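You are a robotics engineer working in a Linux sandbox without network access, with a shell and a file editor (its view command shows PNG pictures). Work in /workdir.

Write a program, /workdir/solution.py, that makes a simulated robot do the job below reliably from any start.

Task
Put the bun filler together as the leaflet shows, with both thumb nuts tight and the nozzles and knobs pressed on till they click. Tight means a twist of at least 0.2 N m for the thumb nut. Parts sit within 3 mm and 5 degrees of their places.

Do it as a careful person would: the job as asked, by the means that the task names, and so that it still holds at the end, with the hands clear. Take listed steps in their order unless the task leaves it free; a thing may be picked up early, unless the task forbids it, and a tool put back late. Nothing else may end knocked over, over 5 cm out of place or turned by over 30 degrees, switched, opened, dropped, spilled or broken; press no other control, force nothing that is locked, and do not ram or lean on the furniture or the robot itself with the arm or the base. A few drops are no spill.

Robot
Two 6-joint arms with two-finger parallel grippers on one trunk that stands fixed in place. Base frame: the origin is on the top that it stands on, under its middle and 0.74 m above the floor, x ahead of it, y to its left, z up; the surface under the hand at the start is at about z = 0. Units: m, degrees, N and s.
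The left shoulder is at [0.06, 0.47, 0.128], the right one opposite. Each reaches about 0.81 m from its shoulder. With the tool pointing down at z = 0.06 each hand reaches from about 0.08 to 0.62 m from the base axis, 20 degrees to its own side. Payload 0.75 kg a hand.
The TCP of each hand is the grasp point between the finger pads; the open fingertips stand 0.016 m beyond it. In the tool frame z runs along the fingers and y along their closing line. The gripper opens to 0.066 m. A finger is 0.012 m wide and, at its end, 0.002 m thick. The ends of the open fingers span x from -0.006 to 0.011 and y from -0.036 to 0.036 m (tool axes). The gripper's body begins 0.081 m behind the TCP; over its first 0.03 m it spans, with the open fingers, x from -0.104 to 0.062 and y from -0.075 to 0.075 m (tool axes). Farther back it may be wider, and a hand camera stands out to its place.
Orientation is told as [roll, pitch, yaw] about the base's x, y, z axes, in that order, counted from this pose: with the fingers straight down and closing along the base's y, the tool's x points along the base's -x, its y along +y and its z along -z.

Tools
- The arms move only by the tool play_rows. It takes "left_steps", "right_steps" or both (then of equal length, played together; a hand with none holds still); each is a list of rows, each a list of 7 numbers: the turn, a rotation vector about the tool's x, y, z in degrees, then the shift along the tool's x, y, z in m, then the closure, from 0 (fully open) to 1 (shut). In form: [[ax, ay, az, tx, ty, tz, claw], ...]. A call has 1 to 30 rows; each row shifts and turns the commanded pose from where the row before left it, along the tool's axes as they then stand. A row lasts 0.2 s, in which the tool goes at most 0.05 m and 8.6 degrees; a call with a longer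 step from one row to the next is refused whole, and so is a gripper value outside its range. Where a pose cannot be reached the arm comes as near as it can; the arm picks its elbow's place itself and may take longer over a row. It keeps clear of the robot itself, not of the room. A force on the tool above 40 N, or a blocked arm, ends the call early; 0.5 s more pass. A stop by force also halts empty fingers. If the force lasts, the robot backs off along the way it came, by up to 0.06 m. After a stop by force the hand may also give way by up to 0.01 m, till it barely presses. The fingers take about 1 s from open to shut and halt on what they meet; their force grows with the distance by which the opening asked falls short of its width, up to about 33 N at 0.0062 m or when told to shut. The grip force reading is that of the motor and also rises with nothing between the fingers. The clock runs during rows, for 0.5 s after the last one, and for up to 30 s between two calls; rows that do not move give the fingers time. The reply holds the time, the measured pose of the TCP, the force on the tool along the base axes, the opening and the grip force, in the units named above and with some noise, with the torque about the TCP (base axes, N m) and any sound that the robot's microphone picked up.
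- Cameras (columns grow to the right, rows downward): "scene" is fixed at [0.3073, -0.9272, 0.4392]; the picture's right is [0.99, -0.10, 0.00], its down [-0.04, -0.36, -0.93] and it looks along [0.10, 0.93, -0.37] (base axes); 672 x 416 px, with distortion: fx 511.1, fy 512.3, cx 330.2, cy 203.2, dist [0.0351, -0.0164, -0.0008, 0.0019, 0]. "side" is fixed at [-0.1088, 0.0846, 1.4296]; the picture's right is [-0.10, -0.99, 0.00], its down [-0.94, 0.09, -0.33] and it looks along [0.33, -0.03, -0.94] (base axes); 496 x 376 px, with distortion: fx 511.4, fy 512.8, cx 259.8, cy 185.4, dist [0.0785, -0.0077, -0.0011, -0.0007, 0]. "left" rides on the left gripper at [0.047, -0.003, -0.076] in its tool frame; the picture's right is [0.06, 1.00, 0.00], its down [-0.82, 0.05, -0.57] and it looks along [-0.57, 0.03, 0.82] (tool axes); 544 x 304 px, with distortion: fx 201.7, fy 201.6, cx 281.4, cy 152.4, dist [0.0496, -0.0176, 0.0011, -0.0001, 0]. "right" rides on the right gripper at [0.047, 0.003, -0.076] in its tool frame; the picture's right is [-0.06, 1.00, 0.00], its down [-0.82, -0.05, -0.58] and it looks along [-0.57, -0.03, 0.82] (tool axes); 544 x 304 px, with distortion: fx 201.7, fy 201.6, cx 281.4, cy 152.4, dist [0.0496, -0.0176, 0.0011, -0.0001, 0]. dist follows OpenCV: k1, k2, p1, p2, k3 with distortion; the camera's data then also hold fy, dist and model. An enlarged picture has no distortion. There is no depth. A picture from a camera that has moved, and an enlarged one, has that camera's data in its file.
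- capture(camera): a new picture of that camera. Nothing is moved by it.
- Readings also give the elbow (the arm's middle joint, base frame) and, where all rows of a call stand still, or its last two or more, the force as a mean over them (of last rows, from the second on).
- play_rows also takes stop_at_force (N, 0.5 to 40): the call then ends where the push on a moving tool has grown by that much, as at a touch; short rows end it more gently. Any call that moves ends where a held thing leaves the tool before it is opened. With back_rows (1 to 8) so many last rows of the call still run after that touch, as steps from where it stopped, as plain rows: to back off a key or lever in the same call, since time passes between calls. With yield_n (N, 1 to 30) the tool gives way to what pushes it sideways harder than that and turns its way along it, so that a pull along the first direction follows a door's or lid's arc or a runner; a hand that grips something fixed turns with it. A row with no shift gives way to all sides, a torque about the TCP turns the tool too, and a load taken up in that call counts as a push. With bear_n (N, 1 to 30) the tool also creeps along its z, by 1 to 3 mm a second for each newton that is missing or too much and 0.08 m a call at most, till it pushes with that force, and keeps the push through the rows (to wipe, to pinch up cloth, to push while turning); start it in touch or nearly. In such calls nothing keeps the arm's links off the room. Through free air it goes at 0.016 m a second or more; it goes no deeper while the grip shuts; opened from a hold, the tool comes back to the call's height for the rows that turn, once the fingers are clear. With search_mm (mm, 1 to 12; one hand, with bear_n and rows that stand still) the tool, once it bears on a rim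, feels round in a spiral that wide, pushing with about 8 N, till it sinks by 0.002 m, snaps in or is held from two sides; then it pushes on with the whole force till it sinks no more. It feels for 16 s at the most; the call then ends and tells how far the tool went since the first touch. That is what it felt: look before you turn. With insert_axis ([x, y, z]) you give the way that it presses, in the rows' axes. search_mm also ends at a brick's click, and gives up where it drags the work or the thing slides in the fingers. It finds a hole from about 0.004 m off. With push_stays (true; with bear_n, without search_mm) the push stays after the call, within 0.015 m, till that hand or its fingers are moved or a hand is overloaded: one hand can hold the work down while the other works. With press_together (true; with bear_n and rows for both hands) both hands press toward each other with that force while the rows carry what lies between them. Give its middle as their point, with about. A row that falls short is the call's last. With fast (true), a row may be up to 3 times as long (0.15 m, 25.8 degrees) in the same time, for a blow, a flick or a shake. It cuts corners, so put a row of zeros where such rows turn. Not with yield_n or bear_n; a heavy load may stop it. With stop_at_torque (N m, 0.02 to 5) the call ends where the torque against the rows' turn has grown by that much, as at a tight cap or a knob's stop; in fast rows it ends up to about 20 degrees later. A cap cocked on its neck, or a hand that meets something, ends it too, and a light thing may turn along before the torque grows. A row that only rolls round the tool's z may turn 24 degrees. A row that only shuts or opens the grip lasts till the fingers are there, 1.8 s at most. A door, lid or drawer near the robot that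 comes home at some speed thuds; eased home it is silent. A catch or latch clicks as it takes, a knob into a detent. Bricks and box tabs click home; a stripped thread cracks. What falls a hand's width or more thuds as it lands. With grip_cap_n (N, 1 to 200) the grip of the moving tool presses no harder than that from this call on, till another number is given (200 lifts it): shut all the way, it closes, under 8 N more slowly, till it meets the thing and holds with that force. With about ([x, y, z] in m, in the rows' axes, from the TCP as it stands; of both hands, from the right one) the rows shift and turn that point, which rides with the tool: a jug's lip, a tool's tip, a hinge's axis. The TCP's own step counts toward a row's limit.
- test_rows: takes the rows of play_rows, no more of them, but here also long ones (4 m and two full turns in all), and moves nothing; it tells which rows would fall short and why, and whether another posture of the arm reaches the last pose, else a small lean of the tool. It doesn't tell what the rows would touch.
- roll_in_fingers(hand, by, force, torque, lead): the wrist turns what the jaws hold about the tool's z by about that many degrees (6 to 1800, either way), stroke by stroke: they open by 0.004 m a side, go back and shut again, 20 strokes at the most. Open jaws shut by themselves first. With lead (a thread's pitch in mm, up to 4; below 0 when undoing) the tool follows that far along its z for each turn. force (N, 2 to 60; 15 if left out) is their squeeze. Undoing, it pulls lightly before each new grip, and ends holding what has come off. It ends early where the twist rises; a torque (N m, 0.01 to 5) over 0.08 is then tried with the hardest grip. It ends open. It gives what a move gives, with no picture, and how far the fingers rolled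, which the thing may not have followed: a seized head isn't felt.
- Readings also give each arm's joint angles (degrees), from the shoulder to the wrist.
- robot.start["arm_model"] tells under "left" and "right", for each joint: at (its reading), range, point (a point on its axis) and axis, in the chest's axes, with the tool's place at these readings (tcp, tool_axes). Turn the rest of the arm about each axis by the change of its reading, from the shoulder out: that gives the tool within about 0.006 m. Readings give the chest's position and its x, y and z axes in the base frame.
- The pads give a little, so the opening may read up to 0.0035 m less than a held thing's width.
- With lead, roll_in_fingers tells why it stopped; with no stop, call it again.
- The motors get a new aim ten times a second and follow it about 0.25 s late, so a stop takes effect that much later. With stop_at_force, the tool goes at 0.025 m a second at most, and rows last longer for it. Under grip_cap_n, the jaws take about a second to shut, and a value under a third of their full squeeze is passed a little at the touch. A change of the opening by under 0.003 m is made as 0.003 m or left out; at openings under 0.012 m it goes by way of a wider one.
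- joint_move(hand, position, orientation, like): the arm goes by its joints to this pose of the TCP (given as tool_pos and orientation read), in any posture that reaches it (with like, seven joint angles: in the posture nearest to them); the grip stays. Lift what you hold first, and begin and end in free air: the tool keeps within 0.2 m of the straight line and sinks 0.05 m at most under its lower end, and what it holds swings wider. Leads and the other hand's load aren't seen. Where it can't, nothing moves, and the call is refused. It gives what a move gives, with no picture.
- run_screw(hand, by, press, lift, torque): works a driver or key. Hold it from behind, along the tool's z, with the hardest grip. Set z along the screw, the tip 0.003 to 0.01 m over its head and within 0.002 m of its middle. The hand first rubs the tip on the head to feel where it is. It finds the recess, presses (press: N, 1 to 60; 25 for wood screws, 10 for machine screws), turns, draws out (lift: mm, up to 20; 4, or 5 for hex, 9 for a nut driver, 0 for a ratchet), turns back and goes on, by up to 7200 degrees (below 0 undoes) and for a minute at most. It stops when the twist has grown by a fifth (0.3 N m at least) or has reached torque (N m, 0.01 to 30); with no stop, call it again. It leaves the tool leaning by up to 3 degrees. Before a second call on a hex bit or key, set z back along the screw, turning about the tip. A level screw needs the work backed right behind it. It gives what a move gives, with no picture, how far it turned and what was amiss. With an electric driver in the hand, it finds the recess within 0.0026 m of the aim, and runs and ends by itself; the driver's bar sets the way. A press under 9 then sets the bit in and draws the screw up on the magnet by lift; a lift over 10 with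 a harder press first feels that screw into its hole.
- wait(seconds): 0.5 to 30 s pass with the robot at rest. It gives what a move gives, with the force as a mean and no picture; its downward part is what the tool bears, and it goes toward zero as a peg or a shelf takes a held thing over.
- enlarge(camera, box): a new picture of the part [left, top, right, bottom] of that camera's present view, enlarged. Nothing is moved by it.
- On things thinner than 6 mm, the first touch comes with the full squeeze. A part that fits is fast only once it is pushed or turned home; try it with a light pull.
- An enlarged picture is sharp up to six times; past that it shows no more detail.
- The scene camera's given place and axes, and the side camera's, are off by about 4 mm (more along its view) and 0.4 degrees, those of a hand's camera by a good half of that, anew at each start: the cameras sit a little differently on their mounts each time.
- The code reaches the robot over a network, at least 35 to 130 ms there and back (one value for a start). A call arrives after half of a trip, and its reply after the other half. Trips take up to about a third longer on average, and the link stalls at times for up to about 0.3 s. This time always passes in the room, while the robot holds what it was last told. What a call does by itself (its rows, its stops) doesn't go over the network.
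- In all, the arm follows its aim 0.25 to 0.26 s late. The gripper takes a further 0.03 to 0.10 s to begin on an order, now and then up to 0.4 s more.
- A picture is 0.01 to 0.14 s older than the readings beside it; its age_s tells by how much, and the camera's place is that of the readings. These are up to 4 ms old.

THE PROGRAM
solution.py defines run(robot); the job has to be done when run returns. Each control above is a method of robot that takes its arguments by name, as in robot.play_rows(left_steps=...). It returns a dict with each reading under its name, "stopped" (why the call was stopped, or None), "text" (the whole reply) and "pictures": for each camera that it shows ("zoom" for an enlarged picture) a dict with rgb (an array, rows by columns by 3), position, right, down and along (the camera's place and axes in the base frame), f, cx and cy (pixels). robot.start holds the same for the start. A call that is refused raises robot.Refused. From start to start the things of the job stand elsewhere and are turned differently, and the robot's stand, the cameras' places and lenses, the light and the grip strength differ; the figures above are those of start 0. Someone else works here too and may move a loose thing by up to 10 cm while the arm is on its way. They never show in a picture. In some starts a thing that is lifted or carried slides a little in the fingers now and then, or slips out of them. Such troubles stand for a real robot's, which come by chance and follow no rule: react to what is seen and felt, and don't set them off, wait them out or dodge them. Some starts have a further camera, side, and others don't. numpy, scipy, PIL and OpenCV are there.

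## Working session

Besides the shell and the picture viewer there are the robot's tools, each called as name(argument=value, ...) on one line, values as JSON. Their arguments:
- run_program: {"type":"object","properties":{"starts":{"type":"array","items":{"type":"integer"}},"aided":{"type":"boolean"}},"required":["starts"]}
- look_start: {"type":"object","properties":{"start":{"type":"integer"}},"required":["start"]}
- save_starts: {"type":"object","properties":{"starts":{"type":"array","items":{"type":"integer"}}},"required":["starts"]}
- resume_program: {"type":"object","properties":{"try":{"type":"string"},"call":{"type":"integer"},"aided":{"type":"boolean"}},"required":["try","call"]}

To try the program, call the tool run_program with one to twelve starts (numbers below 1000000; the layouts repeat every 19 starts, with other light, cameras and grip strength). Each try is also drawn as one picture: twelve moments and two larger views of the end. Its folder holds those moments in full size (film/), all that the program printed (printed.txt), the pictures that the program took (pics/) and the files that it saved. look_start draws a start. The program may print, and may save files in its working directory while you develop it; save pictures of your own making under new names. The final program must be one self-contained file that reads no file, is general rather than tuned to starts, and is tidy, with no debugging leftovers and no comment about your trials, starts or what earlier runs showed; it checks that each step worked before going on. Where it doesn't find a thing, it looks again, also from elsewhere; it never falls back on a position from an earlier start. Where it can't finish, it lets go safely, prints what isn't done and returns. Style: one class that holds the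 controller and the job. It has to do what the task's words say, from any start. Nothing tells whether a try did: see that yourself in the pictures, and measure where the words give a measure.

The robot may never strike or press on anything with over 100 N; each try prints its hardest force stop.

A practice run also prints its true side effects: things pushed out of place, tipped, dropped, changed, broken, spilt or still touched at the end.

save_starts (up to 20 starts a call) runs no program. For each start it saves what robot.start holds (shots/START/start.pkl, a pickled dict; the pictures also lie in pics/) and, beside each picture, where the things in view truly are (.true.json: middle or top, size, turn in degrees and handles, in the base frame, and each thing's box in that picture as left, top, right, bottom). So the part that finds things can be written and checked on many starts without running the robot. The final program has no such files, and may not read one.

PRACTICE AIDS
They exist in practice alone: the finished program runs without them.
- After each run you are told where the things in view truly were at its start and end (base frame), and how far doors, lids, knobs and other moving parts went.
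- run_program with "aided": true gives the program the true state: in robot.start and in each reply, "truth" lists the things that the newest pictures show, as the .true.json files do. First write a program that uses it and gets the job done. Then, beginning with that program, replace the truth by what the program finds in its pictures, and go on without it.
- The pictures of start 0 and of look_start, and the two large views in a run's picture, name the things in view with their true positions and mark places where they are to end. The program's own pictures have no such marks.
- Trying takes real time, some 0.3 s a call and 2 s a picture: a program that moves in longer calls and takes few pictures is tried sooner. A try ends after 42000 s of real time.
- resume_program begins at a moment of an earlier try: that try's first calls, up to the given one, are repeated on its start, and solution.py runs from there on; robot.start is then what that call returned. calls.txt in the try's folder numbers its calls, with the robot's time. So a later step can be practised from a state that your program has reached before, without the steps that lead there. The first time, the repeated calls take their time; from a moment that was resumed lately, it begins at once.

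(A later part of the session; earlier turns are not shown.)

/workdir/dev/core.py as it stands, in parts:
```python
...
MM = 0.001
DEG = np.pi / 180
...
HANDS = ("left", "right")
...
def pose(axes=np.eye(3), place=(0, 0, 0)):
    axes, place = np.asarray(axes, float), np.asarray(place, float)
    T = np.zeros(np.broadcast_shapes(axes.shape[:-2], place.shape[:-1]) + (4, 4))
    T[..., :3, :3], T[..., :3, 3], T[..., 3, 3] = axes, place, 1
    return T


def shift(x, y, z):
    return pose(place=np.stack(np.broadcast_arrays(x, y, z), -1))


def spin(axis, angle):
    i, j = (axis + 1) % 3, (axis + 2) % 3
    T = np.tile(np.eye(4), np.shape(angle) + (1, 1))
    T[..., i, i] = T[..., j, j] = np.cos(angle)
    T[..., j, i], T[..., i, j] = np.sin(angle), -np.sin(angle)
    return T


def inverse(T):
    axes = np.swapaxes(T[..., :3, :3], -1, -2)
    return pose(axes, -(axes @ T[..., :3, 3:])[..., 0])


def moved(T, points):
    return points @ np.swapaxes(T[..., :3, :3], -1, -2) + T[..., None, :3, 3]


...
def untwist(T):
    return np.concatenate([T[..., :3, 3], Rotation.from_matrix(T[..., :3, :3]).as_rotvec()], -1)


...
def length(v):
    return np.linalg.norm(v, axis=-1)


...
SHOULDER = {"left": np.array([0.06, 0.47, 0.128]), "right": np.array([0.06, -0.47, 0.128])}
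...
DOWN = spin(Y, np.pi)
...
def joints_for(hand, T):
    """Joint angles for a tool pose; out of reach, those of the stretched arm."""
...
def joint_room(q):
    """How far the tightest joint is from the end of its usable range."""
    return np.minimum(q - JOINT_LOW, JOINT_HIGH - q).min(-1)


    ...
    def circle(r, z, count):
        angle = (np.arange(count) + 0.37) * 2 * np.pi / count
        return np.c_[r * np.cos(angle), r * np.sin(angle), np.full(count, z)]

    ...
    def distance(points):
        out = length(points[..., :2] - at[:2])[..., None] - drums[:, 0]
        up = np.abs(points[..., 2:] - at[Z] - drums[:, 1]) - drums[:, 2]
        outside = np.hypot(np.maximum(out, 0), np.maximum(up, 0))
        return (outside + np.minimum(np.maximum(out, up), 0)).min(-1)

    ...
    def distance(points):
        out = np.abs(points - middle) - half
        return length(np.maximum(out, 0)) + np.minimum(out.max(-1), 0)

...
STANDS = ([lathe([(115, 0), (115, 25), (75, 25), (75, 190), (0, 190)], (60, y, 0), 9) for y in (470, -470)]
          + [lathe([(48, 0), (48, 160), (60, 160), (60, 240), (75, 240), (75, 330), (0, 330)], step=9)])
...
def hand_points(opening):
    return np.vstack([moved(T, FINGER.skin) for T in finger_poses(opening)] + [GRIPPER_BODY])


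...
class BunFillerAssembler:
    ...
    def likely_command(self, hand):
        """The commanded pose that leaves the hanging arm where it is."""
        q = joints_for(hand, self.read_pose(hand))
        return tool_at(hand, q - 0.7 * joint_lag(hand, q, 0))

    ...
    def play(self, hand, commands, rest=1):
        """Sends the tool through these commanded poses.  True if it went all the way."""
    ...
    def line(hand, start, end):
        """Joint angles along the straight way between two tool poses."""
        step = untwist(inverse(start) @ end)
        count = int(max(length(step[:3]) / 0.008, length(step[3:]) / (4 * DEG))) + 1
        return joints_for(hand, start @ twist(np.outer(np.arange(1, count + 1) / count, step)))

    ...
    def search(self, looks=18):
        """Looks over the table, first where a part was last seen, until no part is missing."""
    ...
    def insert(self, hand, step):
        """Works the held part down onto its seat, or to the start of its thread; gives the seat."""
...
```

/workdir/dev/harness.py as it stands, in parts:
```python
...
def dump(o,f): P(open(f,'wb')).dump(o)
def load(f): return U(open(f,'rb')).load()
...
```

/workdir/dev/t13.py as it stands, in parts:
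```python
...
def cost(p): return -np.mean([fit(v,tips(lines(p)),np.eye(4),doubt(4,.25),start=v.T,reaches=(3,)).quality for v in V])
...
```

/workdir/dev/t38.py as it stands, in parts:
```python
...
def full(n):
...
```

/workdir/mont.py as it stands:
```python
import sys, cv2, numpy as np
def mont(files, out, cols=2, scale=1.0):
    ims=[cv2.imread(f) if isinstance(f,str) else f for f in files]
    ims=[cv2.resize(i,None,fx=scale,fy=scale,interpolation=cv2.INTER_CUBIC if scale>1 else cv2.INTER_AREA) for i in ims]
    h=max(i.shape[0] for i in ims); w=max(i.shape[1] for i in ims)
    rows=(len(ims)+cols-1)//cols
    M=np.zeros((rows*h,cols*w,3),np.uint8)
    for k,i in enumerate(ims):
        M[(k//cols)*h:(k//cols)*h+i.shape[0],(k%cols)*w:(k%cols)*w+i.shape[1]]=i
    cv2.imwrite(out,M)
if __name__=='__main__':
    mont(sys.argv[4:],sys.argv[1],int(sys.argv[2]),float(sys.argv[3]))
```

```bash
cd /workdir && cat > solution.py <<'E'
import sys; sys.path.insert(0,'/workdir/dev')
from core import *
import pickle,time
def run(robot):
    s=BunFillerAssembler.__new__(BunFillerAssembler); s.robot=robot; s.reply=robot.start; s.arms={}
    for h in HANDS: s.arms[h]=Record(command=s.likely_command(h),claw=.5,offset=np.zeros(6),direction=np.zeros(6),droop=np.zeros(6),drift=np.zeros(2),held=None)
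    h='right'; s.play(h,[shift(.01,.01,.08)@s.arms[h].command]); s.play(h,[shift(.28,-.28,.25)@spin(Z,41*DEG)@DOWN],3); print(s.reply['text'])
    hub=s.arms[h].command; rng=np.random.default_rng(1); out=[]; t=time.time()
    def rows(T,Ts):
        r=[]
        for U in Ts:
            x=untwist(inverse(T)@U); r.append([*(x[3:]/DEG),*x[:3],.5]); T=U
        return np.array(r).tolist()
    while len(out)<900 and time.time()-t<900:
        mast=len(out)%3==2
        z=rng.uniform(.012,.07) if rng.random()<.6 else rng.uniform(.07,.3)
        if mast: c=np.zeros(3); az=rng.uniform(-85,0)*DEG; R=np.arange(.29,.04,-.009)[:28]
        else: c=SHOULDER[h]*(1,1,0); az=rng.uniform(-10,100)*DEG; R=np.arange(.3,.05,-.009)[:28]
        roll=rng.uniform(-160,160)*DEG; lean=rng.uniform(-30,45)*DEG*(rng.random()<.7)
        p=c+np.c_[R*np.cos(az),R*np.sin(az),z+0*R]; w=np.arctan2(*(p[0]-SHOULDER[h])[1::-1])
        Ts=pose(place=p)@spin(Z,w+roll)@spin(Y,-lean)@DOWN
        q=joints_for(h,Ts); ok=joint_room(q)>-3*DEG
        if not ok[:10].all(): continue
        n=len(ok) if ok.all() else ok.argmin(); Ts=Ts[:n]
        mid=pose(place=hub[:3,3])@spin(Z,41*DEG+roll)@DOWN
        try: tx=robot.test_rows(right_steps=rows(hub,[mid,*Ts]))['text']
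        except robot.Refused as e: tx='REF '+str(e)
        out.append((mast,Ts,tx))
    pickle.dump(out,open('body.pkl','wb')); print(len(out),time.time()-t)
E
```

```text
(no output)
```

resume_program(try="048_start24", call=1036)

```text
start 24: the program ran to its end; ended at 1428 s after 902 calls; force stops 0; side effects: none; picture: runs/050_start24/film.png
truly, at the start (base frame, m): filler base middle [0.38, -0.033, 0.076], turned -94.0 degrees; inlet valve middle [0.154, 0.005, 0.011], turned -145.0 degrees; outlet valve middle [0.378, 0.269, 0.011], turned 176.0 degrees; pump barrel middle [0.268, 0.364, 0.035], turned -159.0 degrees; piston middle [0.48, -0.294, 0.044], turned 78.0 degrees; rod guide middle [0.497, -0.156, 0.008], turned 106.0 degrees; inlet valve middle [0.186, 0.052, 0.011], turned 104.0 degrees; outlet valve middle [0.256, 0.091, 0.011], turned 81.0 degrees; pump barrel middle [0.354, 0.196, 0.035], turned -122.0 degrees; piston middle [0.402, -0.389, 0.044], turned 156.0 degrees; rod guide middle [0.495, -0.418, 0.008], turned 90.0 degrees; clamp plate middle [0.142, 0.208, 0.005], turned -124.0 degrees; push bar middle [0.412, 0.349, 0.007], turned 78.0 degrees; hopper lid middle [0.617, 0.266, 0.018], turned 71.0 degrees; thumb nut middle [0.304, -0.37, 0.011], turned -21.0 degrees; nozzle middle [0.251, -0.194, 0.018], turned 25.0 degrees
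truly, at the end (base frame, m): filler base middle [0.38, -0.033, 0.076], turned -94.0 degrees; outlet valve middle [0.337, -0.117, 0.047], turned 112.0 degrees; pump barrel middle [0.392, -0.12, 0.071], turned 134.0 degrees; piston middle [0.392, -0.12, 0.108], turned 101.0 degrees; rod guide middle [0.396, -0.068, 0.108], turned 132.0 degrees; outlet valve middle [0.339, -0.064, 0.048], turned 63.0 degrees; pump barrel middle [0.396, -0.068, 0.071], turned -139.0 degrees; rod guide middle [0.393, -0.12, 0.108], turned 132.0 degrees; clamp plate middle [0.394, -0.093, 0.048], turned -94.0 degrees; push bar middle [0.395, -0.094, 0.135], turned 86.0 degrees; hopper lid middle [0.617, 0.266, 0.018], turned 71.0 degrees; thumb nut middle [0.388, -0.179, 0.063], turned 26.0 degrees; nozzle middle [0.251, -0.194, 0.018], turned 25.0 degrees; thumb nut middle [0.399, -0.009, 0.063], turned -67.0 degrees; nozzle middle [0.603, -0.34, 0.018], turned -33.0 degrees; piston knob middle [0.396, -0.067, 0.152], turned 124.0 degrees
time_s: 1385.7
left_tool_pos: [0.2812, 0.3841, 0.2686]
left_orientation: [0.2, 1.3, -24.5]
left_force: [0.8, -0.9, 1.4]
left_mean force: [0.74, -0.52, 0.29]
left_torque: [0.02, -0.01, 0.0]
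left_gripper_width: 0.037
left_gripper_force: 0.0
left_joint angles: [21.4, -21.7, 0.0, 104.1, -0.3, 98.9, -3.1]
left_elbow: [0.0081, 0.49, 0.4289]
right_tool_pos: [0.2791, -0.2804, 0.2427]
right_orientation: [-0.1, 0.8, 40.8]
right_force: [-5.5, -4.0, -5.2]
right_mean force: [-5.02, -4.05, -5.08]
right_torque: [0.11, -0.24, -0.04]
right_gripper_width: 0.0339
right_gripper_force: 0.1
right_joint angles: [41.0, -12.6, 0.0, 100.9, -0.1, 92.5, 0.1]
right_elbow: [0.055, -0.4748, 0.434]
right joints allow a turn about the tool's z of: [170.0, -170.0]
chest position: [0.0001, -0.0001, 0.1281]
chest axes: [[1.0, 0.0, 0.0], [0.0, 1.0, 0.0], [0.0, 0.0, 1.0]]
900 178.56748819351196
```

```bash
cd /workdir && export PYTHONPATH=dev:$PYTHONPATH && cp runs/050_start24/body.pkl dev/ && cat > dev/t57.py <<'E'
from core import *
import pickle,collections
D=pickle.load(open('/workdir/dev/body.pkl','rb')); B=[]; why=collections.Counter(); FREE=[]
for mast,Ts,tx in D:
    m=re.search(r"\(row (\d+): ([^;]*); short by ([\d.]+) m and ([\d.]+)",tx)
    if not m: why[mast,tx[:40]]+=1; FREE+=list(Ts[-1:]) if 'every' in tx else []; continue
    r=int(m[1]); why[mast,re.sub(r'\d','N',m[2]),r<=2]+=1
    if r>2 and 'meet' in m[2]:
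        i=r-2; f=np.clip(1-float(m[3])/.009,0,1); T=Ts[i].copy(); T[:3,3]=Ts[i-1][:3,3]*(1-f)+Ts[i][:3,3]*f
        B.append((mast,T,m[2]))
if __name__=='__main__':
    for k,v in why.items(): print(k,v)
    pts=hand_points(.033)
    for mast in (0,1):
        print('mast',mast); rows=[]
        for m,T,w in B:
            if m!=mast: continue
            c=moved(T,pts); g=np.min([s.distance(c) for s in STANDS],0); i=g.argmin(); q=joints_for('right',T)
            rows.append((g[i]/MM,*(pts[i]/MM),c[i,2]/MM,T[2,3]/MM,*(q[[2,4,5]]/DEG),length(T[:2,3]-SHOULDER['right'][:2]*(1-mast))/MM))
        rows=np.array(sorted(rows)); print(len(rows),np.percentile(rows[:,0],[0,10,25,50,75,90,100]).round())
        np.set_printoptions(suppress=True,linewidth=150); print(rows[::len(rows)//35].round())
E
python dev/t57.py
```

```text
(False, "the arm would meet the robot's body", False) 442
(False, 'every row is in reach') 155
(True, "the arm would meet the robot's body", False) 224
(True, 'every row is in reach') 74
(True, "the arm would meet the robot's body", True) 2
(False, "the arm would meet the robot's body", True) 1
(False, "the arm can't take that pose from this posture", False) 2
mast 0
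442 [-42. -22.  -6.   7.  16.  25.  41.]
[[ -42.   17.   27.  -11.  148.  142.  150.   98. -107.   66.]
 [ -34.  -17.  -33.  -28.  154.  126.  150.   88.  137.   75.]
 [ -31.  -22.  -37.  -39.  153.  114.  152.   84.  136.   84.]
 [ -27.   10.  -34.  -33.  156.  127.  150.   90.  113.   84.]
 [ -22.   29.   40.  -48.  157.  130.  155.   89.  -96.  116.]
 [ -17.  -10.   19.   -6.  173.  171.  146.  107.  -85.   73.]
 [ -13.   20.  -75. -100.  157.   64.  157.   58.   74.  145.]
 [ -10.   18.   75.  -75.  165.   90.  150.   68.  -82.  141.]
 [  -8.   63.  -10.  -95.  148.   53.  157.   60.   19.  129.]
 [  -6. -106.  -23. -112.  144.   32.  156.   50.  145.  154.]
 [  -4.   20.  -75. -100.  133.   64.  158.   61.  121.  174.]
 [  -3.    8.  -16.   16.   15.   26.  148.   65.    6.  129.]
 [  -2.  -93.  -23.  -89.  188.   87.  150.   73.  150.  125.]
 [   0.    1.  -75.  -92.  135.   45.  155.   56.   74.  152.]
 [   2.   20.  -75. -100.  148.   54.  158.   53.   60.  150.]
 [   4.   20.   75. -100.  130.   36.  156.   50.  -93.  162.]
 [   4.   63.  -10.  -68.   88.   20.  159.   47.    6.  143.]
 [   6.  -18.  -75.  -75.  119.   43.  153.   61.  132.  155.]
 [   6. -106.  -23. -112.  160.   48.  154.   55.  137.  153.]
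 [   7.   32.   32. -215.  197.   23.  164.   25.  -77.  204.]
 [   8.   63.   10.  -68.   96.   28.  157.   49.   -9.  147.]
 [   9.   20.  -75. -100.  118.   18.  156.   45.   79.  161.]
 [  10.   20.  -75. -100.  156.   56.  152.   57.   63.  159.]
 [  11.    8.   16.   16.   35.   46.  146.   70.  -19.  138.]
 [  12. -106.   23. -112.  184.   57.  151.   63. -143.  147.]
 [  13.  -20.  -75. -100.  130.   35.  154.   49.   91.  170.]
 [  13.  -20.   75. -100.  141.   41.  154.   52. -121.  160.]
 [  15. -106.   23. -112.  157.   45.  154.   54. -133.  155.]
 [  16.  -20.   75. -100.  117.   41.  159.   47.  -72.  192.]
 [  17.    8.   16.   16.   26.   40.  150.   59.  -26.  151.]
 [  19.   14.  -23.   -0.   29.   29.  155.   49.   44.  159.]
 [  22.   17.  -27.  -11.   30.   20.  155.   44.   57.  168.]
 [  23.   20.  -75. -100.  126.   26.  154.   47.   57.  169.]
 [  25.   17.   27.  -11.   33.   17.  150.   54.  -40.  169.]
 [  29.   -1.   16.   16.   53.   67.  143.   77.  -21.  138.]
 [  31.   -9.   26.   -6.   34.   24.  146.   66. -154.  170.]
 [  36. -106.   23. -112.   97.   23.  153.   30. -127.  234.]]
mast 1
224 [-45. -40. -34. -27. -18. -14.   7.]
[[ -45.  -20.   75. -100.  285.  185.   83.   85.   42.   56.]
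 [ -44.   32.  -32. -215.  284.   69.   97.   65.  169.   70.]
 [ -43.  -32.  -21. -148.  283.  135.   81.   79. -105.   55.]
 [ -41.   -6.   22.    5.  281.  282.   81.   88.   80.   56.]
 [ -40. -106.  -23. -112.  286.  174.   78.   85.  -83.   74.]
 [ -39.  -13.   20. -100.  279.  185.   74.  101.    9.   71.]
 [ -38.  -20.  -75. -100.  198.   97.   98.   68.  -81.   65.]
 [ -37.   32.   32. -215.  293.   76.   83.   73.   38.   68.]
 [ -36.  -62.   23. -135.  196.   61.   96.   64.  -16.   65.]
 [ -35.  -32.  -32. -215.  275.   65.  102.   66.  -62.   81.]
 [ -34.    0.   32. -177.  194.   58.   93.   72.  117.  136.]
 [ -32. -106.   23. -112.  200.   50.  106.   46.  -83.   72.]
 [ -32.  -62.  -23. -135.  208.   65.   92.   69. -107.   68.]
 [ -32.   63.  -10.  -68.   94.   26.   99.   59.  133.   80.]
 [ -31.  -18.  -75.  -75.  110.   35.  108.   56.  -89.   89.]
 [ -30.   32.   32. -138.  190.   60.   98.   63.   94.   82.]
 [ -30.   -0.  -32. -196.  210.   49.   75.   94.  141.  110.]
 [ -28.   18.   75.  -75.  132.   57.  106.   60.   74.   90.]
 [ -27.  -32.  -32. -215.  289.   74.   98.   65. -124.   81.]
 [ -27.  -70.  -23.  -98.  122.   28.  100.   59.  -85.   90.]
 [ -26.  -18.  -75.  -75.  120.   44.  108.   59. -107.   92.]
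 [ -24.   20.   75. -100.  184.   84.   83.   90.   30.   80.]
 [ -24.  -73.   23.  -95.  109.   14.   89.   61.  -57.   90.]
 [ -22.  -18.  -75.  -75.  218.  162.   87.   97.  -48.   99.]
 [ -22.    2.   75.  -85.  109.   23.  112.   53.   81.  101.]
 [ -20.  -24.  -58.  -87.  133.   45.   95.   63. -120.   83.]
 [ -20.   20.  -75. -100.  132.   32.   93.   62.  161.   92.]
 [ -19.  -28.  -40.  -50.  122.   66.  107.   58.  -86.   71.]
 [ -18.   20.   75. -100.   90.   17.  108.   61.  122.  128.]
 [ -18.  -81.   23. -118.  178.   60.   98.   64.  -67.  110.]
 [ -17.  -73.   23.  -95.  116.   21.  109.   54.   34.   88.]
 [ -16.  -62.   23. -135.  187.   40.  116.   39.   19.   77.]
 [ -16.   20.   75. -100.  136.   36.  107.   57.   98.   89.]
 [ -14.  -81.  -23. -116.  192.   54.  103.   65. -111.   74.]
 [ -13.   26.   52.  -90.  121.   32.  100.   59.   69.   90.]
 [  -7.  -62.   23. -135.  168.   22.  102.   46.  -42.   89.]
 [  -3.  -18.   75.  -75.  115.   47.  111.   65.  123.   82.]
 [   6.   29.   40.  -48.   98.   42.   68.   94.   37.   81.]]
```

```bash
cd /workdir && export PYTHONPATH=dev:$PYTHONPATH && cat > dev/t58.py <<'E'
from t57 import *
S=SHOULDER['right']*(1,1,0); T=np.array([T for m,T,w in B if not m])
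im=np.full((900,1500,3),255,np.uint8)
for k,z in enumerate((0,-.05,-.09,-.15,-.2)):
    p=moved(T,np.array([[0,0,z]]))[:,0]-S
    for a in p:
        c=cv2.applyColorMap(np.uint8([[np.clip((a[2]+z)/.2*255,0,255)]]),cv2.COLORMAP_JET)[0,0].tolist()
        cv2.circle(im,(int(k*300+20+a[0]*1000),int(330-a[1]*1000)),2,c,-1)
        cv2.circle(im,(int(k*300+20+length(a[:2])*1000),int(880-a[2]*1000)),2,c,-1)
    cv2.circle(im,(k*300+20,330),3,(0,0,0),-1)
    for r in (0,100,200): cv2.line(im,(k*300+20+r,450),(k*300+20+r,880),(200,200,200)); cv2.line(im,(k*300+20,880-r),(k*300+280,880-r),(200,200,200)); cv2.circle(im,(k*300+20,330),r,(200,200,200))
cv2.imwrite('/tmp/p.png',im)
E
python dev/t58.py
```

```text
(no output)
```

View /tmp/p.png

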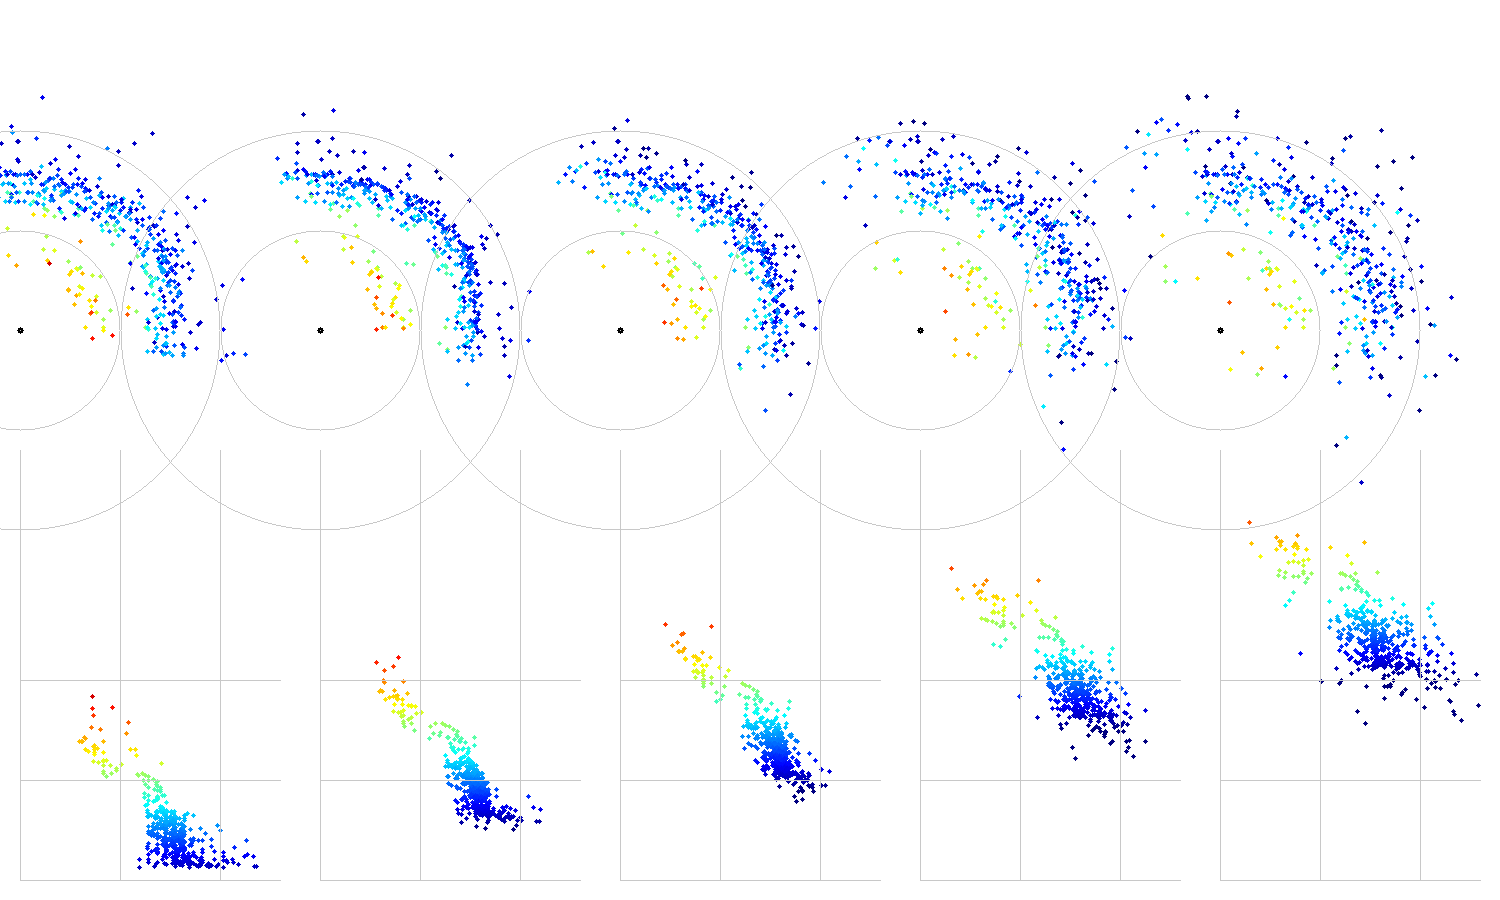

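```bash
cd /workdir && export PYTHONPATH=dev:$PYTHONPATH && cat > dev/t59.py <<'E'
from t57 import *
from scipy.optimize import least_squares
S=SHOULDER['right']*(1,1,0); T=np.array([T for m,T,w in B if not m])
def box(p,hx,hy,h):
    o=np.abs(p)-(hx,hy,h); return length(np.maximum(o,0))+np.minimum(o.max(-1),0)
def res(x,T=T,parts=False):
    a,b,c,r,hx,hy,h,px,py,ph,r2,d=x
    p=(moved(T,np.linspace((c,0,a),(c,0,b),9)*MM)-S)/MM
    g=np.array([box(p,hx,hy,h).min(1)-r,box(p,px,py,ph).min(1)-r,length(p-(0,0,128)).min(1)-r2])
    return g if parts else g.min(0)
best=None
for a,b in ((-40,-45),(-40,-120),(-20,-80)):
  for r in (60,90):
    f=least_squares(res,[a,b,0,r,155-r,155-r,160-r,200-r,200-r,70-r+20,80,0],loss='soft_l1',f_scale=1); print(f.cost.round(),f.x.round(),np.percentile(res(f.x),[0,2,10,50,90,98,100]).round(1),np.bincount(res(f.x,parts=True).argmin(0)))
    if best is None or f.cost<best.cost: best=f
e=res(best.x)
for i in np.argsort(-e)[:12]: print(e[i].round(),((T[i,:3,3]-S)/MM).round(),T[i,:3,2].round(2),(joints_for('right',T[i])/DEG).round())
Tm=np.array([T for m,T,w in B if m]); p=moved(Tm,np.array([[best.x[2],0,best.x[0]]])*MM)[:,0]/MM
o=np.argsort(p[:,2]); print(np.c_[length(p[:,:2]),p[:,2],np.arctan2(p[:,1],p[:,0])/DEG][o][::8].round().tolist())
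E
python dev/t59.py
```

```text
2053.0 [ -52. -225.   -2.  127.   32.   24.   60.  315.  174.  -60.   96.    0.] [-22.2 -17.7 -10.4   0.1   7.5  16.7  29. ] [359  60  23]
2897.0 [-211.  -63.   -2.  148.   18.   12.   57.  239.  174. -172.   63.    0.] [-22.2 -19.1 -11.4   0.   12.   28.6  55.2] [442]
2052.0 [ -52. -180.   -2.  127.   32.   24.   60.  210.  174.  -60.   96.    0.] [-22.2 -17.8 -10.4   0.1   7.5  16.7  29. ] [359  60  23]
2052.0 [ -52. -120.   -2.  127.   31.   24.   60.  238.  174.  -60.   96.    0.] [-22.2 -17.7 -10.4   0.1   7.5  16.7  29. ] [359  60  23]
2054.0 [ -51. -337.   -2.  127.   32.   24.   60.  324.  173.  -60.   96.    0.] [-22.2 -17.7 -10.4   0.2   7.6  16.7  29. ] [358  61  23]
2052.0 [ -52. -117.   -2.  127.   31.   24.   60.  208.  255.  -60.   96.    0.] [-22.2 -17.7 -10.4   0.1   7.5  16.7  29. ] [359  60  23]
29.0 [ 30.  67. 184.] [-0.57  0.28 -0.77] [   4.  -41.  142.   20.  113. -147.]
24.0 [-12. 137.  89.] [ 0.3  -0.29 -0.91] [110. -20. 142. -10.  81. -22.]
19.0 [ -0. 138.  83.] [ 0.16 -0.21 -0.96] [100. -26. 146.  -7.  74. -24.]
19.0 [ 93.  -5. 172.] [ 0.41 -0.4  -0.82] [ 81. -59. 148. -29. 110. 120.]
18.0 [226. -25.  39.] [ 0.34 -0.29 -0.89] [ 12. -21. 156. -39.  34. -97.]
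18.0 [ -8. 134. 100.] [-0.  0. -1.] [ 94. -41. 149.   0.  72. -40.]
18.0 [-26. 190.  41.] [ 0.32  0.38 -0.87] [128. -24. 159. -42.  47. -72.]
17.0 [ 88. 105.  98.] [-0.45 -0.06 -0.89] [ 33. -20. 141.  11.  84.  22.]
17.0 [  9. 138.  67.] [ 0.34 -0.36 -0.87] [106. -13. 143. -13.  77. -21.]
17.0 [-10. 137.  95.] [-0.  0. -1.] [ 94. -40. 150.   0.  70. -56.]
16.0 [108.  15. 157.] [ 0.49  0.27 -0.83] [-75. -69. 153.  34. 103. -99.]
16.0 [-17. 146.  67.] [ 0.29 -0.15 -0.94] [113. -21. 147. -13.  70. -34.]
[[114.0, 56.0, -17.0], [108.0, 64.0, -33.0], [96.0, 68.0, -12.0], [114.0, 71.0, -48.0], [141.0, 72.0, -84.0], [81.0, 75.0, -89.0], [93.0, 78.0, -45.0], [88.0, 79.0, -46.0], [96.0, 84.0, -25.0], [88.0, 86.0, -67.0], [93.0, 89.0, -43.0], [93.0, 91.0, -68.0], [88.0, 94.0, -70.0], [80.0, 97.0, -26.0], [95.0, 99.0, -73.0], [106.0, 103.0, -78.0], [88.0, 104.0, -40.0], [78.0, 107.0, -7.0], [93.0, 108.0, -72.0], [87.0, 110.0, -20.0], [73.0, 112.0, -24.0], [83.0, 115.0, -24.0], [91.0, 119.0, -75.0], [71.0, 128.0, -6.0], [65.0, 166.0, -13.0], [89.0, 205.0, -98.0], [57.0, 235.0, -75.0], [68.0, 261.0, -69.0]]
```

```bash
cd /workdir && export PYTHONPATH=dev:$PYTHONPATH && cat > dev/t60.py <<'E'
from t57 import *
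from scipy.optimize import least_squares
S=SHOULDER['right']*(1,1,0); T=np.array([T for m,T,w in B if not m]); pts=hand_points(.033)
def box(p,hx,hy,h):
    o=np.abs(p)-(hx,hy,h); return length(np.maximum(o,0))+np.minimum(o.max(-1),0)
P=(moved(T,pts)-S)/MM
def A(x):
    return np.array([box(P,*x[:3]).min(1),box(P,*x[3:6]).min(1)]).min(0)-x[6]
for x0 in ([60,60,100,100,100,20,20],[70,70,60,40,40,150,30]):
    f=least_squares(A,x0,loss='soft_l1'); print('A',f.cost.round(),f.x.round(),np.percentile(A(f.x),[0,2,10,50,90,98,100]).round(1))
rng=np.random.default_rng(0)
def Bm(x,parts=False):
    s=x[6:].reshape(-1,4); c=np.vstack([s[:,:3],s[:,:3]*(1,-1,1)]); r=np.r_[s[:,3],s[:,3]]
    p=(moved(T,c*MM)-S)/MM; g=np.minimum(box(p,*x[:3]),box(p,*x[3:6]))-r
    return g if parts else g.min(1)
for k in range(8):
    x0=np.r_[70,70,80,100,100,20,(np.array([[0,20,0,30],[0,40,-50,45],[0,50,-90,45],[-60,0,-100,45],[45,0,-80,40]])+rng.normal(size=(5,4))*8).ravel()]
    f=least_squares(Bm,x0,loss='soft_l1',max_nfev=150); print('B',f.cost.round(),f.x[:6].round(),f.x[6:].reshape(-1,4).round().tolist(),np.percentile(Bm(f.x),[0,2,10,50,90,98,100]).round(1),np.bincount(Bm(f.x,True).argmin(1)%5))
E
python dev/t60.py
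```

```text
A 1809.0 [138. 177. 178. 185. 150. 164. -76.] [-16.2 -10.7  -6.4   0.1   7.2  24.3  63.4]
A 2062.0 [ 43.  34.  29. -36.   5. 116.  81.] [-26.  -16.9  -9.7   0.1   7.4  15.5  22. ]
B 1713.0 [ 18.  13.  57. 200. 167. -67.] [[6.0, 13.0, 6.0, 12.0], [-1.0, 18.0, -44.0, 127.0], [-4.0, 45.0, -91.0, 53.0], [-126.0, -106.0, -88.0, 25.0], [113.0, -75.0, -221.0, 5.0]] [-22.4 -12.   -6.8  -0.    7.   16.1  39.1] [  0 437   0   5]
B 1501.0 [ 20.  15.  55. 183. 153. -70.] [[-2.0, 17.0, -36.0, 122.0], [26.0, 41.0, -44.0, 96.0], [-14.0, 72.0, -131.0, 116.0], [-150.0, 5.0, -123.0, 89.0], [60.0, -33.0, -93.0, 83.0]] [-23.7 -12.5  -6.4   0.    5.8  14.5  40.8] [312  98  11   9  12]
B 1637.0 [ 22.  17.  57. 224. 185. -62.] [[-24.0, 41.0, 19.0, 64.0], [-1.0, 19.0, -44.0, 120.0], [-31.0, 18.0, -158.0, -18.0], [26.0, 88.0, -200.0, 45.0], [65.0, -43.0, -88.0, 68.0]] [-31.6 -13.3  -6.3  -0.    6.9  16.7  43.9] [ 82 349   0   0  11]
B 1499.0 [ 20.  14.  56. 204. 218. -68.] [[-84.0, 40.0, 76.0, 9.0], [-2.0, -18.0, -38.0, 121.0], [7.0, 36.0, -89.0, 55.0], [-85.0, -10.0, -86.0, 79.0], [26.0, -40.0, -50.0, 98.0]] [-23.3 -11.8  -6.2   0.    6.2  16.4  40.6] [  7 325   0  11  99]
B 1642.0 [ 21.  16.  64. 108. 123. -45.] [[0.0, -0.0, 62.0, 51.0], [16.0, 33.0, -46.0, 104.0], [-24.0, -1.0, -222.0, 195.0], [-14.0, -33.0, -44.0, 104.0], [86.0, -327.0, -654.0, -16.0]] [-33.1 -15.5  -7.2   0.1   5.6  17.1  44. ] [ 43 229  16 154]
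B 1562.0 [ 21.  16.  52. 192. 192. -74.] [[2.0, 20.0, -26.0, 115.0], [-2.0, 19.0, -55.0, 127.0], [-46.0, 48.0, -158.0, 128.0], [-108.0, 10.0, -106.0, 71.0], [29.0, 28.0, -90.0, 108.0]] [-22.8 -12.9  -6.3  -0.1   6.3  12.8  39.2] [238 185   5   2  12]
B 1595.0 [ 17.  12.  55. 172. 170. -70.] [[-50.0, -0.0, 8.0, 74.0], [-1.0, 18.0, -42.0, 127.0], [-12.0, 71.0, -135.0, 121.0], [-44.0, 12.0, -100.0, 75.0], [57.0, 30.0, -92.0, 89.0]] [-22.7 -13.1  -6.5  -0.1   6.1  14.4  39.5] [ 24 394   8   0  16]
B 1649.0 [23. 18. 49. 19. 17. 44.] [[3.0, 22.0, -20.0, 110.0], [-17.0, 36.0, -46.0, 103.0], [-8.0, 130.0, -108.0, 83.0], [-138.0, -31.0, -137.0, 82.0], [18.0, 27.0, -85.0, 121.0]] [-21.8 -13.6  -6.1  -0.    6.9  14.2  40.9] [226  98  28   7  83]
```

```bash
cd /workdir && export PYTHONPATH=dev:$PYTHONPATH && python - <<'E'
from t57 import *
print(collections.Counter(re.search(r"short by ([\d.]+) m",tx)[1] for m,T,tx in D if 'meet' in tx).most_common(12))
for m,T,tx in D[:12]: print(m,tx[:230])
E
python mont.py /tmp/m.png 2 1.0 runs/048_start24/film/11_1500s.png runs/048_start24/pics/000_side.png
```

```text
[('0.007', 90), ('0.003', 83), ('0.009', 82), ('0.011', 77), ('0.01', 76), ('0.008', 74), ('0.006', 71), ('0.005', 50), ('0.004', 43), ('0.012', 22), ('0.013', 1)]
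False right hand would fall short: row 20, 21, 22, 23, 24, 25, 26, 27, 28, 29 (row 20: the arm would meet the robot's body; short by 0.006 m and 0.0 degrees; no clear posture reaches the last pose from here)
False every row is in reach
True right hand would fall short: row 24, 25, 26, 27, 28, 29 (row 24: the arm would meet the robot's body; short by 0.005 m and 0.0 degrees; no clear posture reaches the last pose from here)
False right hand would fall short: row 19, 20, 21, 22, 23, 24, 25, 26, 27, 28, 29 (row 19: the arm would meet the robot's body; short by 0.006 m and 0.0 degrees; no clear posture reaches the last pose from here)
False every row is in reach
True right hand would fall short: row 21, 22, 23, 24, 25, 26, 27, 28, 29 (row 21: the arm would meet the robot's body; short by 0.006 m and 0.0 degrees; no clear posture reaches the last pose from here)
False right hand would fall short: row 18, 19, 20, 21, 22, 23, 24, 25, 26, 27, 28, 29 (row 18: the arm would meet the robot's body; short by 0.005 m and 0.0 degrees; no clear posture reaches the last pose from here)
False right hand would fall short: row 21, 22, 23, 24, 25, 26, 27, 28, 29 (row 21: the arm would meet the robot's body; short by 0.01 m and 0.0 degrees; no clear posture reaches the last pose from here)
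True right hand would fall short: row 23, 24, 25, 26, 27, 28, 29 (row 23: the arm would meet the robot's body; short by 0.011 m and 0.0 degrees; no clear posture reaches the last pose from here)
False right hand would fall short: row 19, 20, 21, 22, 23, 24, 25, 26, 27, 28, 29 (row 19: the arm would meet the robot's body; short by 0.006 m and 0.0 degrees; no clear posture reaches the last pose from here)
False right hand would fall short: row 13, 14, 15, 16, 17, 18, 19, 20, 21, 22, 23, 24, 25, 26, 27, 28, 29 (row 13: the arm would meet the robot's body; short by 0.003 m and 0.0 degrees; no clear posture reaches the last pose from here)
True right hand would fall short: row 25, 26, 27, 28, 29 (row 25: the arm would meet the robot's body; short by 0.011 m and 0.0 degrees; no clear posture reaches the last pose from here)
```

View /tmp/m.png

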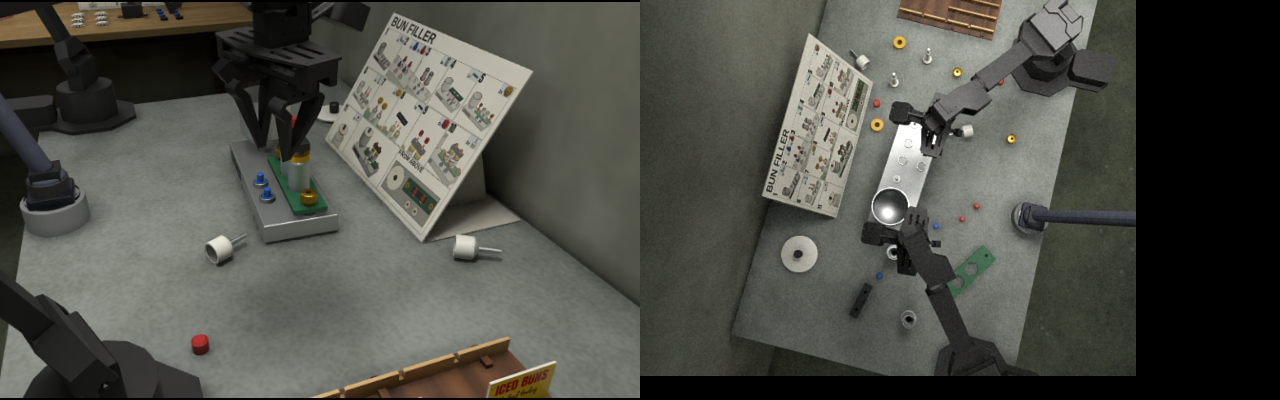

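```bash
cd /workdir && export PYTHONPATH=dev:$PYTHONPATH && cat > dev/t61.py <<'E'
from t57 import *
from scipy.optimize import least_squares
S=SHOULDER['right']*(1,1,0); T=[]; dep=[]
for mast,Ts,tx in D:
    m=re.search(r"\(row (\d+): ([^;]*); short by ([\d.]+) m and ([\d.]+)",tx)
    if m and not mast and int(m[1])>2 and 'meet' in m[2]: T.append(Ts[int(m[1])-2]); dep.append(float(m[3])/MM)
T=np.array(T); dep=np.array(dep)
def box(p,hx,hy,h):
    o=np.abs(p)-(hx,hy,h); return length(np.maximum(o,0))+np.minimum(o.max(-1),0)
def cyl(p,r,h):
    o=np.stack([length(p[...,:2])-r,p[...,2]-h],-1); return length(np.maximum(o,0))+np.minimum(o.max(-1),0)
pts=hand_points(.033); P=(moved(T,pts)-S)/MM; nf=2*len(FINGER.skin)
def show(n,F,x0):
    f=least_squares(lambda x:F(x).min(0)+dep,x0,loss='soft_l1',max_nfev=200); print(n,f.cost.round(),f.x.round().tolist(),np.percentile(f.fun,[0,2,10,50,90,98,100]).round(1),np.bincount(F(f.x).argmin(0)),flush=True); return f
def cap(a,b,n=7): return (moved(T,np.linspace(a,b,n)*MM)-S)/MM
if __name__=='__main__':
    show('mine/box',lambda x:np.array([box(P,*x[:3]).min(1)-x[3]]),[100,100,80,10])
    show('mine/2box',lambda x:np.array([box(P,*x[:3]).min(1),box(P,*x[4:7]).min(1)])-x[3],[100,100,30,10,70,70,120])
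    show('mine/cyl2',lambda x:np.array([cyl(P,*x[:2]).min(1),cyl(P,*x[2:4]).min(1)])-x[4],[110,30,70,120,10])
    show('fing/body',lambda x:np.array([box(P[:,:nf],*x[:3]).min(1)-x[3],box(P[:,nf:],*x[:3]).min(1)-x[4]]),[100,100,80,10,10])
    show('caps',lambda x:np.array([box(cap((0,-x[3],x[4]),(0,x[3],x[4])),*x[:3]).min(1)-x[5],box(cap((0,0,x[6]),(0,0,-200)),*x[:3]).min(1)-x[7],box(cap((x[8],0,x[9]),(0,0,x[9])),*x[:3]).min(1)-x[10]]),[100,100,80,40,-80,30,0,30,-80,-100,30])
    def V(x):
        c=np.concatenate([cap((0,s*x[3],x[4]),(0,s*x[5],x[6])) for s in (1,-1)],1)
        return np.array([box(c,*x[:3]).min(1)-x[7],box(cap((x[8],0,x[9]),(x[10],0,x[11])),*x[:3]).min(1)-x[12]])
    show('V',V,[100,100,80,20,0,30,-70,30,-80,-100,50,-80,30])
    show('V',V,[70,70,60,20,0,30,-70,60,-80,-100,50,-80,60])
E
python dev/t61.py
```

```text
mine/box 2785.0 [782.0, 777.0, 788.0, -680.0] [-20.1 -15.  -10.6  -0.   10.8  25.5  65. ] [442]
mine/2box 2384.0 [11735.0, 11729.0, 11717.0, -11626.0, 11705.0, 11678.0, 11754.0] [-18.6 -15.5 -12.    0.    9.6  13.7  44.9] [372  70]
mine/cyl2 1954.0 [123.0, 80.0, 120.0, 111.0, -7.0] [-15.9 -10.4  -6.9   0.    6.6  29.7  69.1] [ 33 409]
fing/body 2753.0 [558.0, 552.0, 563.0, -454.0, -457.0] [-18.1 -14.9 -11.1   0.   10.5  25.1  64.5] [336 106]
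caps 2341.0 [24.0, 17.0, 57.0, 42.0, -114.0, 132.0, -43.0, 134.0, -124.0, -164.0, 123.0] [-25.6 -18.5 -13.2   0.2   7.9  16.8  39.6] [104 331   7]
V 1972.0 [16.0, 12.0, 52.0, 17.0, -32.0, 54.0, -109.0, 126.0, -182.0, -312.0, -4.0, -116.0, 162.0] [-24.5 -14.3  -8.2  -0.1   8.   15.9  40.7] [393  49]
V 1978.0 [15.0, 11.0, 52.0, 17.0, -33.0, 54.0, -110.0, 127.0, -172.0, -257.0, 0.0, -113.0, 158.0] [-24.5 -14.8  -8.4  -0.1   7.9  15.7  40.4] [398  44]
```

```bash
cd /workdir && export PYTHONPATH=dev:$PYTHONPATH && python - <<'E'
from t61 import *
p=(T[:,:3,3]-S)/MM; R=length(p[:,:2])+dep; az=np.arctan2(p[:,1],p[:,0])/DEG; roll=(np.arctan2(-T[:,1,0],-T[:,0,0])/DEG-az+180)%360-180
v=(T[:,2,2]<-.999)&(p[:,2]<75)
o=np.argsort(az[v])
for r in np.c_[az,p[:,2],roll,R,dep][v][o].round().astype(int): print(*r,end=' | ')
E
```

```text
-10 58 137 155 8 | -9 64 -159 131 11 | -9 55 42 147 9 | -7 56 -17 140 11 | -6 54 -149 144 6 | -5 68 -71 147 9 | -2 59 -84 148 10 | -1 56 -109 154 7 | 1 65 17 136 7 | 1 20 -6 143 5 | 1 23 -121 158 11 | 3 72 -73 141 3 | 3 29 145 158 11 | 3 50 -120 153 6 | 3 24 -152 156 9 | 3 36 22 154 7 | 5 67 1 128 8 | 6 68 16 137 8 | 6 38 -139 159 3 | 7 17 131 157 10 | 8 34 -136 163 7 | 9 48 -31 146 8 | 11 35 74 156 9 | 11 22 12 149 11 | 12 40 -76 161 5 | 13 73 32 143 5 | 13 31 -62 166 10 | 14 45 133 155 8 | 16 22 -53 165 9 | 17 51 -40 148 10 | 17 56 61 157 10 | 18 38 -94 158 11 | 18 39 75 159 3 | 19 68 69 152 5 | 20 32 62 166 10 | 20 19 -155 158 11 | 21 38 89 159 3 | 22 38 131 163 7 | 24 37 -83 163 7 | 25 51 116 162 6 | 25 24 24 159 12 | 26 56 -63 159 3 | 27 26 -57 169 4 | 29 18 -46 168 3 | 29 45 -113 166 10 | 29 18 -91 163 7 | 32 66 -155 144 6 | 32 49 156 147 9 | 34 68 -93 152 5 | 34 34 4 145 7 | 34 57 -113 162 6 | 35 60 -41 155 8 | 35 24 -69 168 3 | 36 23 2 144 6 |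 38 14 -127 170 5 | 38 15 -91 163 7 | 38 13 28 170 5 | 38 38 42 165 9 | 39 28 9 147 9 | 41 43 -140 161 5 | 42 24 77 167 11 | 43 16 -146 159 3 | 46 21 -48 168 3 | 47 16 -159 161 5 | 47 18 -79 161 5 | 47 57 50 155 8 | 48 47 -18 146 8 | 50 32 -23 159 12 | 51 39 21 145 7 | 51 29 42 163 7 | 51 44 0 141 12 | 52 19 79 165 9 | 52 65 18 132 3 | 53 46 110 160 4 | 54 17 -23 157 10 | 54 69 89 149 11 | 54 48 -137 153 6 | 54 56 -31 150 3 | 55 42 -22 153 6 | 55 42 -53 163 7 | 57 16 -79 160 4 | 57 45 14 132 3 | 59 41 121 160 4 | 60 69 48 141 3 | 61 17 -42 163 7 | 63 64 72 149 11 | 63 61 -10 136 7 | 63 19 -86 156 9 | 65 34 -22 154 7 | 65 28 -65 157 10 | 67 41 -34 156 9 | 67 63 -131 139 10 | 68 28 -38 158 11 | 70 42 83 155 8 | 71 35 98 150 3 | 72 55 -119 144 6 | 72 57 136 149 11 | 73 27 -70 153 6 | 74 31 -105 156 9 | 76 52 14 136 7 | 77 46 23 147 9 | 79 45 -74 155 8 | 79 32 -145 154 7 | 79 66 -138 144 6 | 80 56 -45 142 4 | 82 31 -26 147 9 | 82 63 139 136 7 | 82 55 -41 141 12 | 82 27 3 139 10 | 83 47 -9 130 10 | 83 18 51 159 3 | 85 52 -35 140 11 | 85 74 148 126 6 | 85 14 -54 158 11 | 86 54 -153 148 10 | 87 42 -24 140 11 | 87 27 -88 156 9 | 88 53 -19 129 9 | 88 46 110 157 10 | 90 13 -84 189 6 | 91 47 -106 155 8 | 91 16 95 189 6 | 91 43 2 140 11 | 92 21 -150 157 10 | 92 70 -1 128 8 | 92 31 93 158 11 | 94 30 -7 136 7 | 94 55 -43 147 9 | 95 19 -21 158 11 | 95 58 -135 155 8 | 95 29 -44 159 3 | 96 67 158 132 12 | 99 40 -83 159 3 | 100 57 4 134 5 | 
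```

```bash
cd /workdir && export PYTHONPATH=dev:$PYTHONPATH && python - <<'E'
from t61 import *
g=np.array([(x,y,z) for x in np.linspace(-1,1,5) for y in np.linspace(-1,1,7) for z in np.linspace(0,1,9) if max(abs(x),abs(y))==1 or z==0])
def cone(p,x):
    r=length(p[...,:2]); z=p[...,2]
    return np.maximum((r-x[0]+x[1]/100*z)/np.hypot(1,x[1]/100),z-x[2])
def F(x):
    p=(moved(T,(g*(x[0],x[1],-90-x[3])+(x[2],0,x[3]))*MM)-S)/MM
    return np.array([cone(p,x[4:7]).min(1),cone(P[:,nf:],x[4:7]).min(1)-x[7],length(p-(0,0,128)).min(1)-x[8]])
f=show('obb',F,[28,45,0,16,120,30,100,0,50])
e=f.fun
for i in np.argsort(-np.abs(e))[:25]: print(e[i].round(),F(f.x)[:,i].round(),((T[i,:3,3]-S)/MM).round(),T[i,:3,2].round(2),(joints_for('right',T[i])/DEG).round())
E
```

```text
obb 1806.0 [3.0, 19.0, -1.0, -33.0, 149.0, 16.0, 129.0, -26.0, 75.0] [-16.1 -11.6  -7.6  -0.1   7.5  15.6  27.2] [283 116  43]
27.0 [54. 75. 20.] [101.  14. 157.] [ 0.49  0.27 -0.83] [ -85.  -69.  153.   32.  108. -107.]
27.0 [79. 92. 20.] [ 27.  60. 184.] [-0.57  0.28 -0.77] [   2.  -41.  142.   19.  114. -150.]
26.0 [69. 88. 15.] [ 84.  -5. 172.] [ 0.41 -0.4  -0.82] [ 88. -59. 148. -27. 113. 127.]
20.0 [28. 53. 15.] [ 13. 110. 130.] [-0.23  0.45 -0.86] [ 19. -62. 156.  30.  91. -99.]
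18.0 [23. 48. 12.] [ 23. 109. 124.] [-0.28  0.42 -0.87] [  18.  -55.  155.   29.   90. -108.]
18.0 [ 7. 65. 26.] [118. -20. 103.] [-0.01 -0.04 -1.  ] [ -6. -44. 150.  -2.  75. 101.]
18.0 [ 71. 117.  11.] [ 66.  -8. 171.] [ 0.31 -0.18 -0.93] [ 84. -70. 146. -21. 112. -72.]
-16.0 [-22.  43.  32.] [ 10. 120.  74.] [-0. -0. -1.] [  85.  -42.  155.    0.   67. -148.]
16.0 [12. 28. 23.] [ 40. 132. 117.] [ 0.43  0.44 -0.79] [136. -60. 161. -38.  82.  96.]
16.0 [42. 61. 11.] [ 57.  84. 146.] [ 0.57  0.13 -0.81] [134. -56. 153. -31. 102. 120.]
-16.0 [ 29. -19.  88.] [172.  86.  20.] [ 0.23  0.03 -0.97] [  33.  -23.  158.  -11.   33. -145.]
16.0 [28. 59.  6.] [100.  21. 131.] [ 0.36  0.34 -0.87] [-58. -65. 156.  29.  95.  79.]
15.0 [ 7. 56. 22.] [ 32. 106. 105.] [-0.03  0.18 -0.98] [ 62. -57. 155.   7.  74. -39.]
-14.0 [-19.  35.  36.] [ 23. 127.  78.] [-0.19  0.01 -0.98] [  64.  -37.  152.   11.   69. -117.]
14.0 [ 8. 69. 26.] [120.   3. 105.] [-0.  0. -1.] [   1.  -45.  150.    0.   75. -113.]
13.0 [10. 71. 31.] [ 27. 117. 107.] [-0.  0. -1.] [ 77. -45. 150.   0.  75. -46.]
-13.0 [-22.  17.  38.] [  4. 120.  53.] [ 0.  0. -1.] [ 88. -39. 158.  -0.  61.  19.]
-13.0 [-20.  35.  39.] [ 18. 128.  63.] [-0. -0. -1.] [  82.  -38.  155.    0.   63. -139.]
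13.0 [ 2. 63. 35.] [109.  68.  98.] [ 0. -0. -1.] [ 32. -42. 150.  -0.  72.  73.]
13.0 [ 5.  5. 62.] [146.  78.  39.] [ 0.02  0.21 -0.98] [ 14. -28. 156.  16.  49.  98.]
13.0 [27. 80. 10.] [ 56.  34. 129.] [-0.41 -0.18 -0.9 ] [ 27. -36. 145.   1.  97.   3.]
-12.0 [-22.   8.  55.] [ -2. 120.  36.] [-0.3  -0.31 -0.9 ] [  73.  -14.  151.   12.   67. -161.]
12.0 [ 5.  3. 69.] [122.  97.  38.] [-0.   -0.02 -1.  ] [ 40. -25. 154.  -1.  52. -40.]
-12.0 [-23.  35.  36.] [118. -20.  64.] [-0. -0. -1.] [ -9. -41. 156.  -0.  64. 159.]
12.0 [ 6.  5. 66.] [125. 108.  36.] [ 0.1  -0.03 -0.99] [  48.  -26.  155.   -7.   48. -111.]
```

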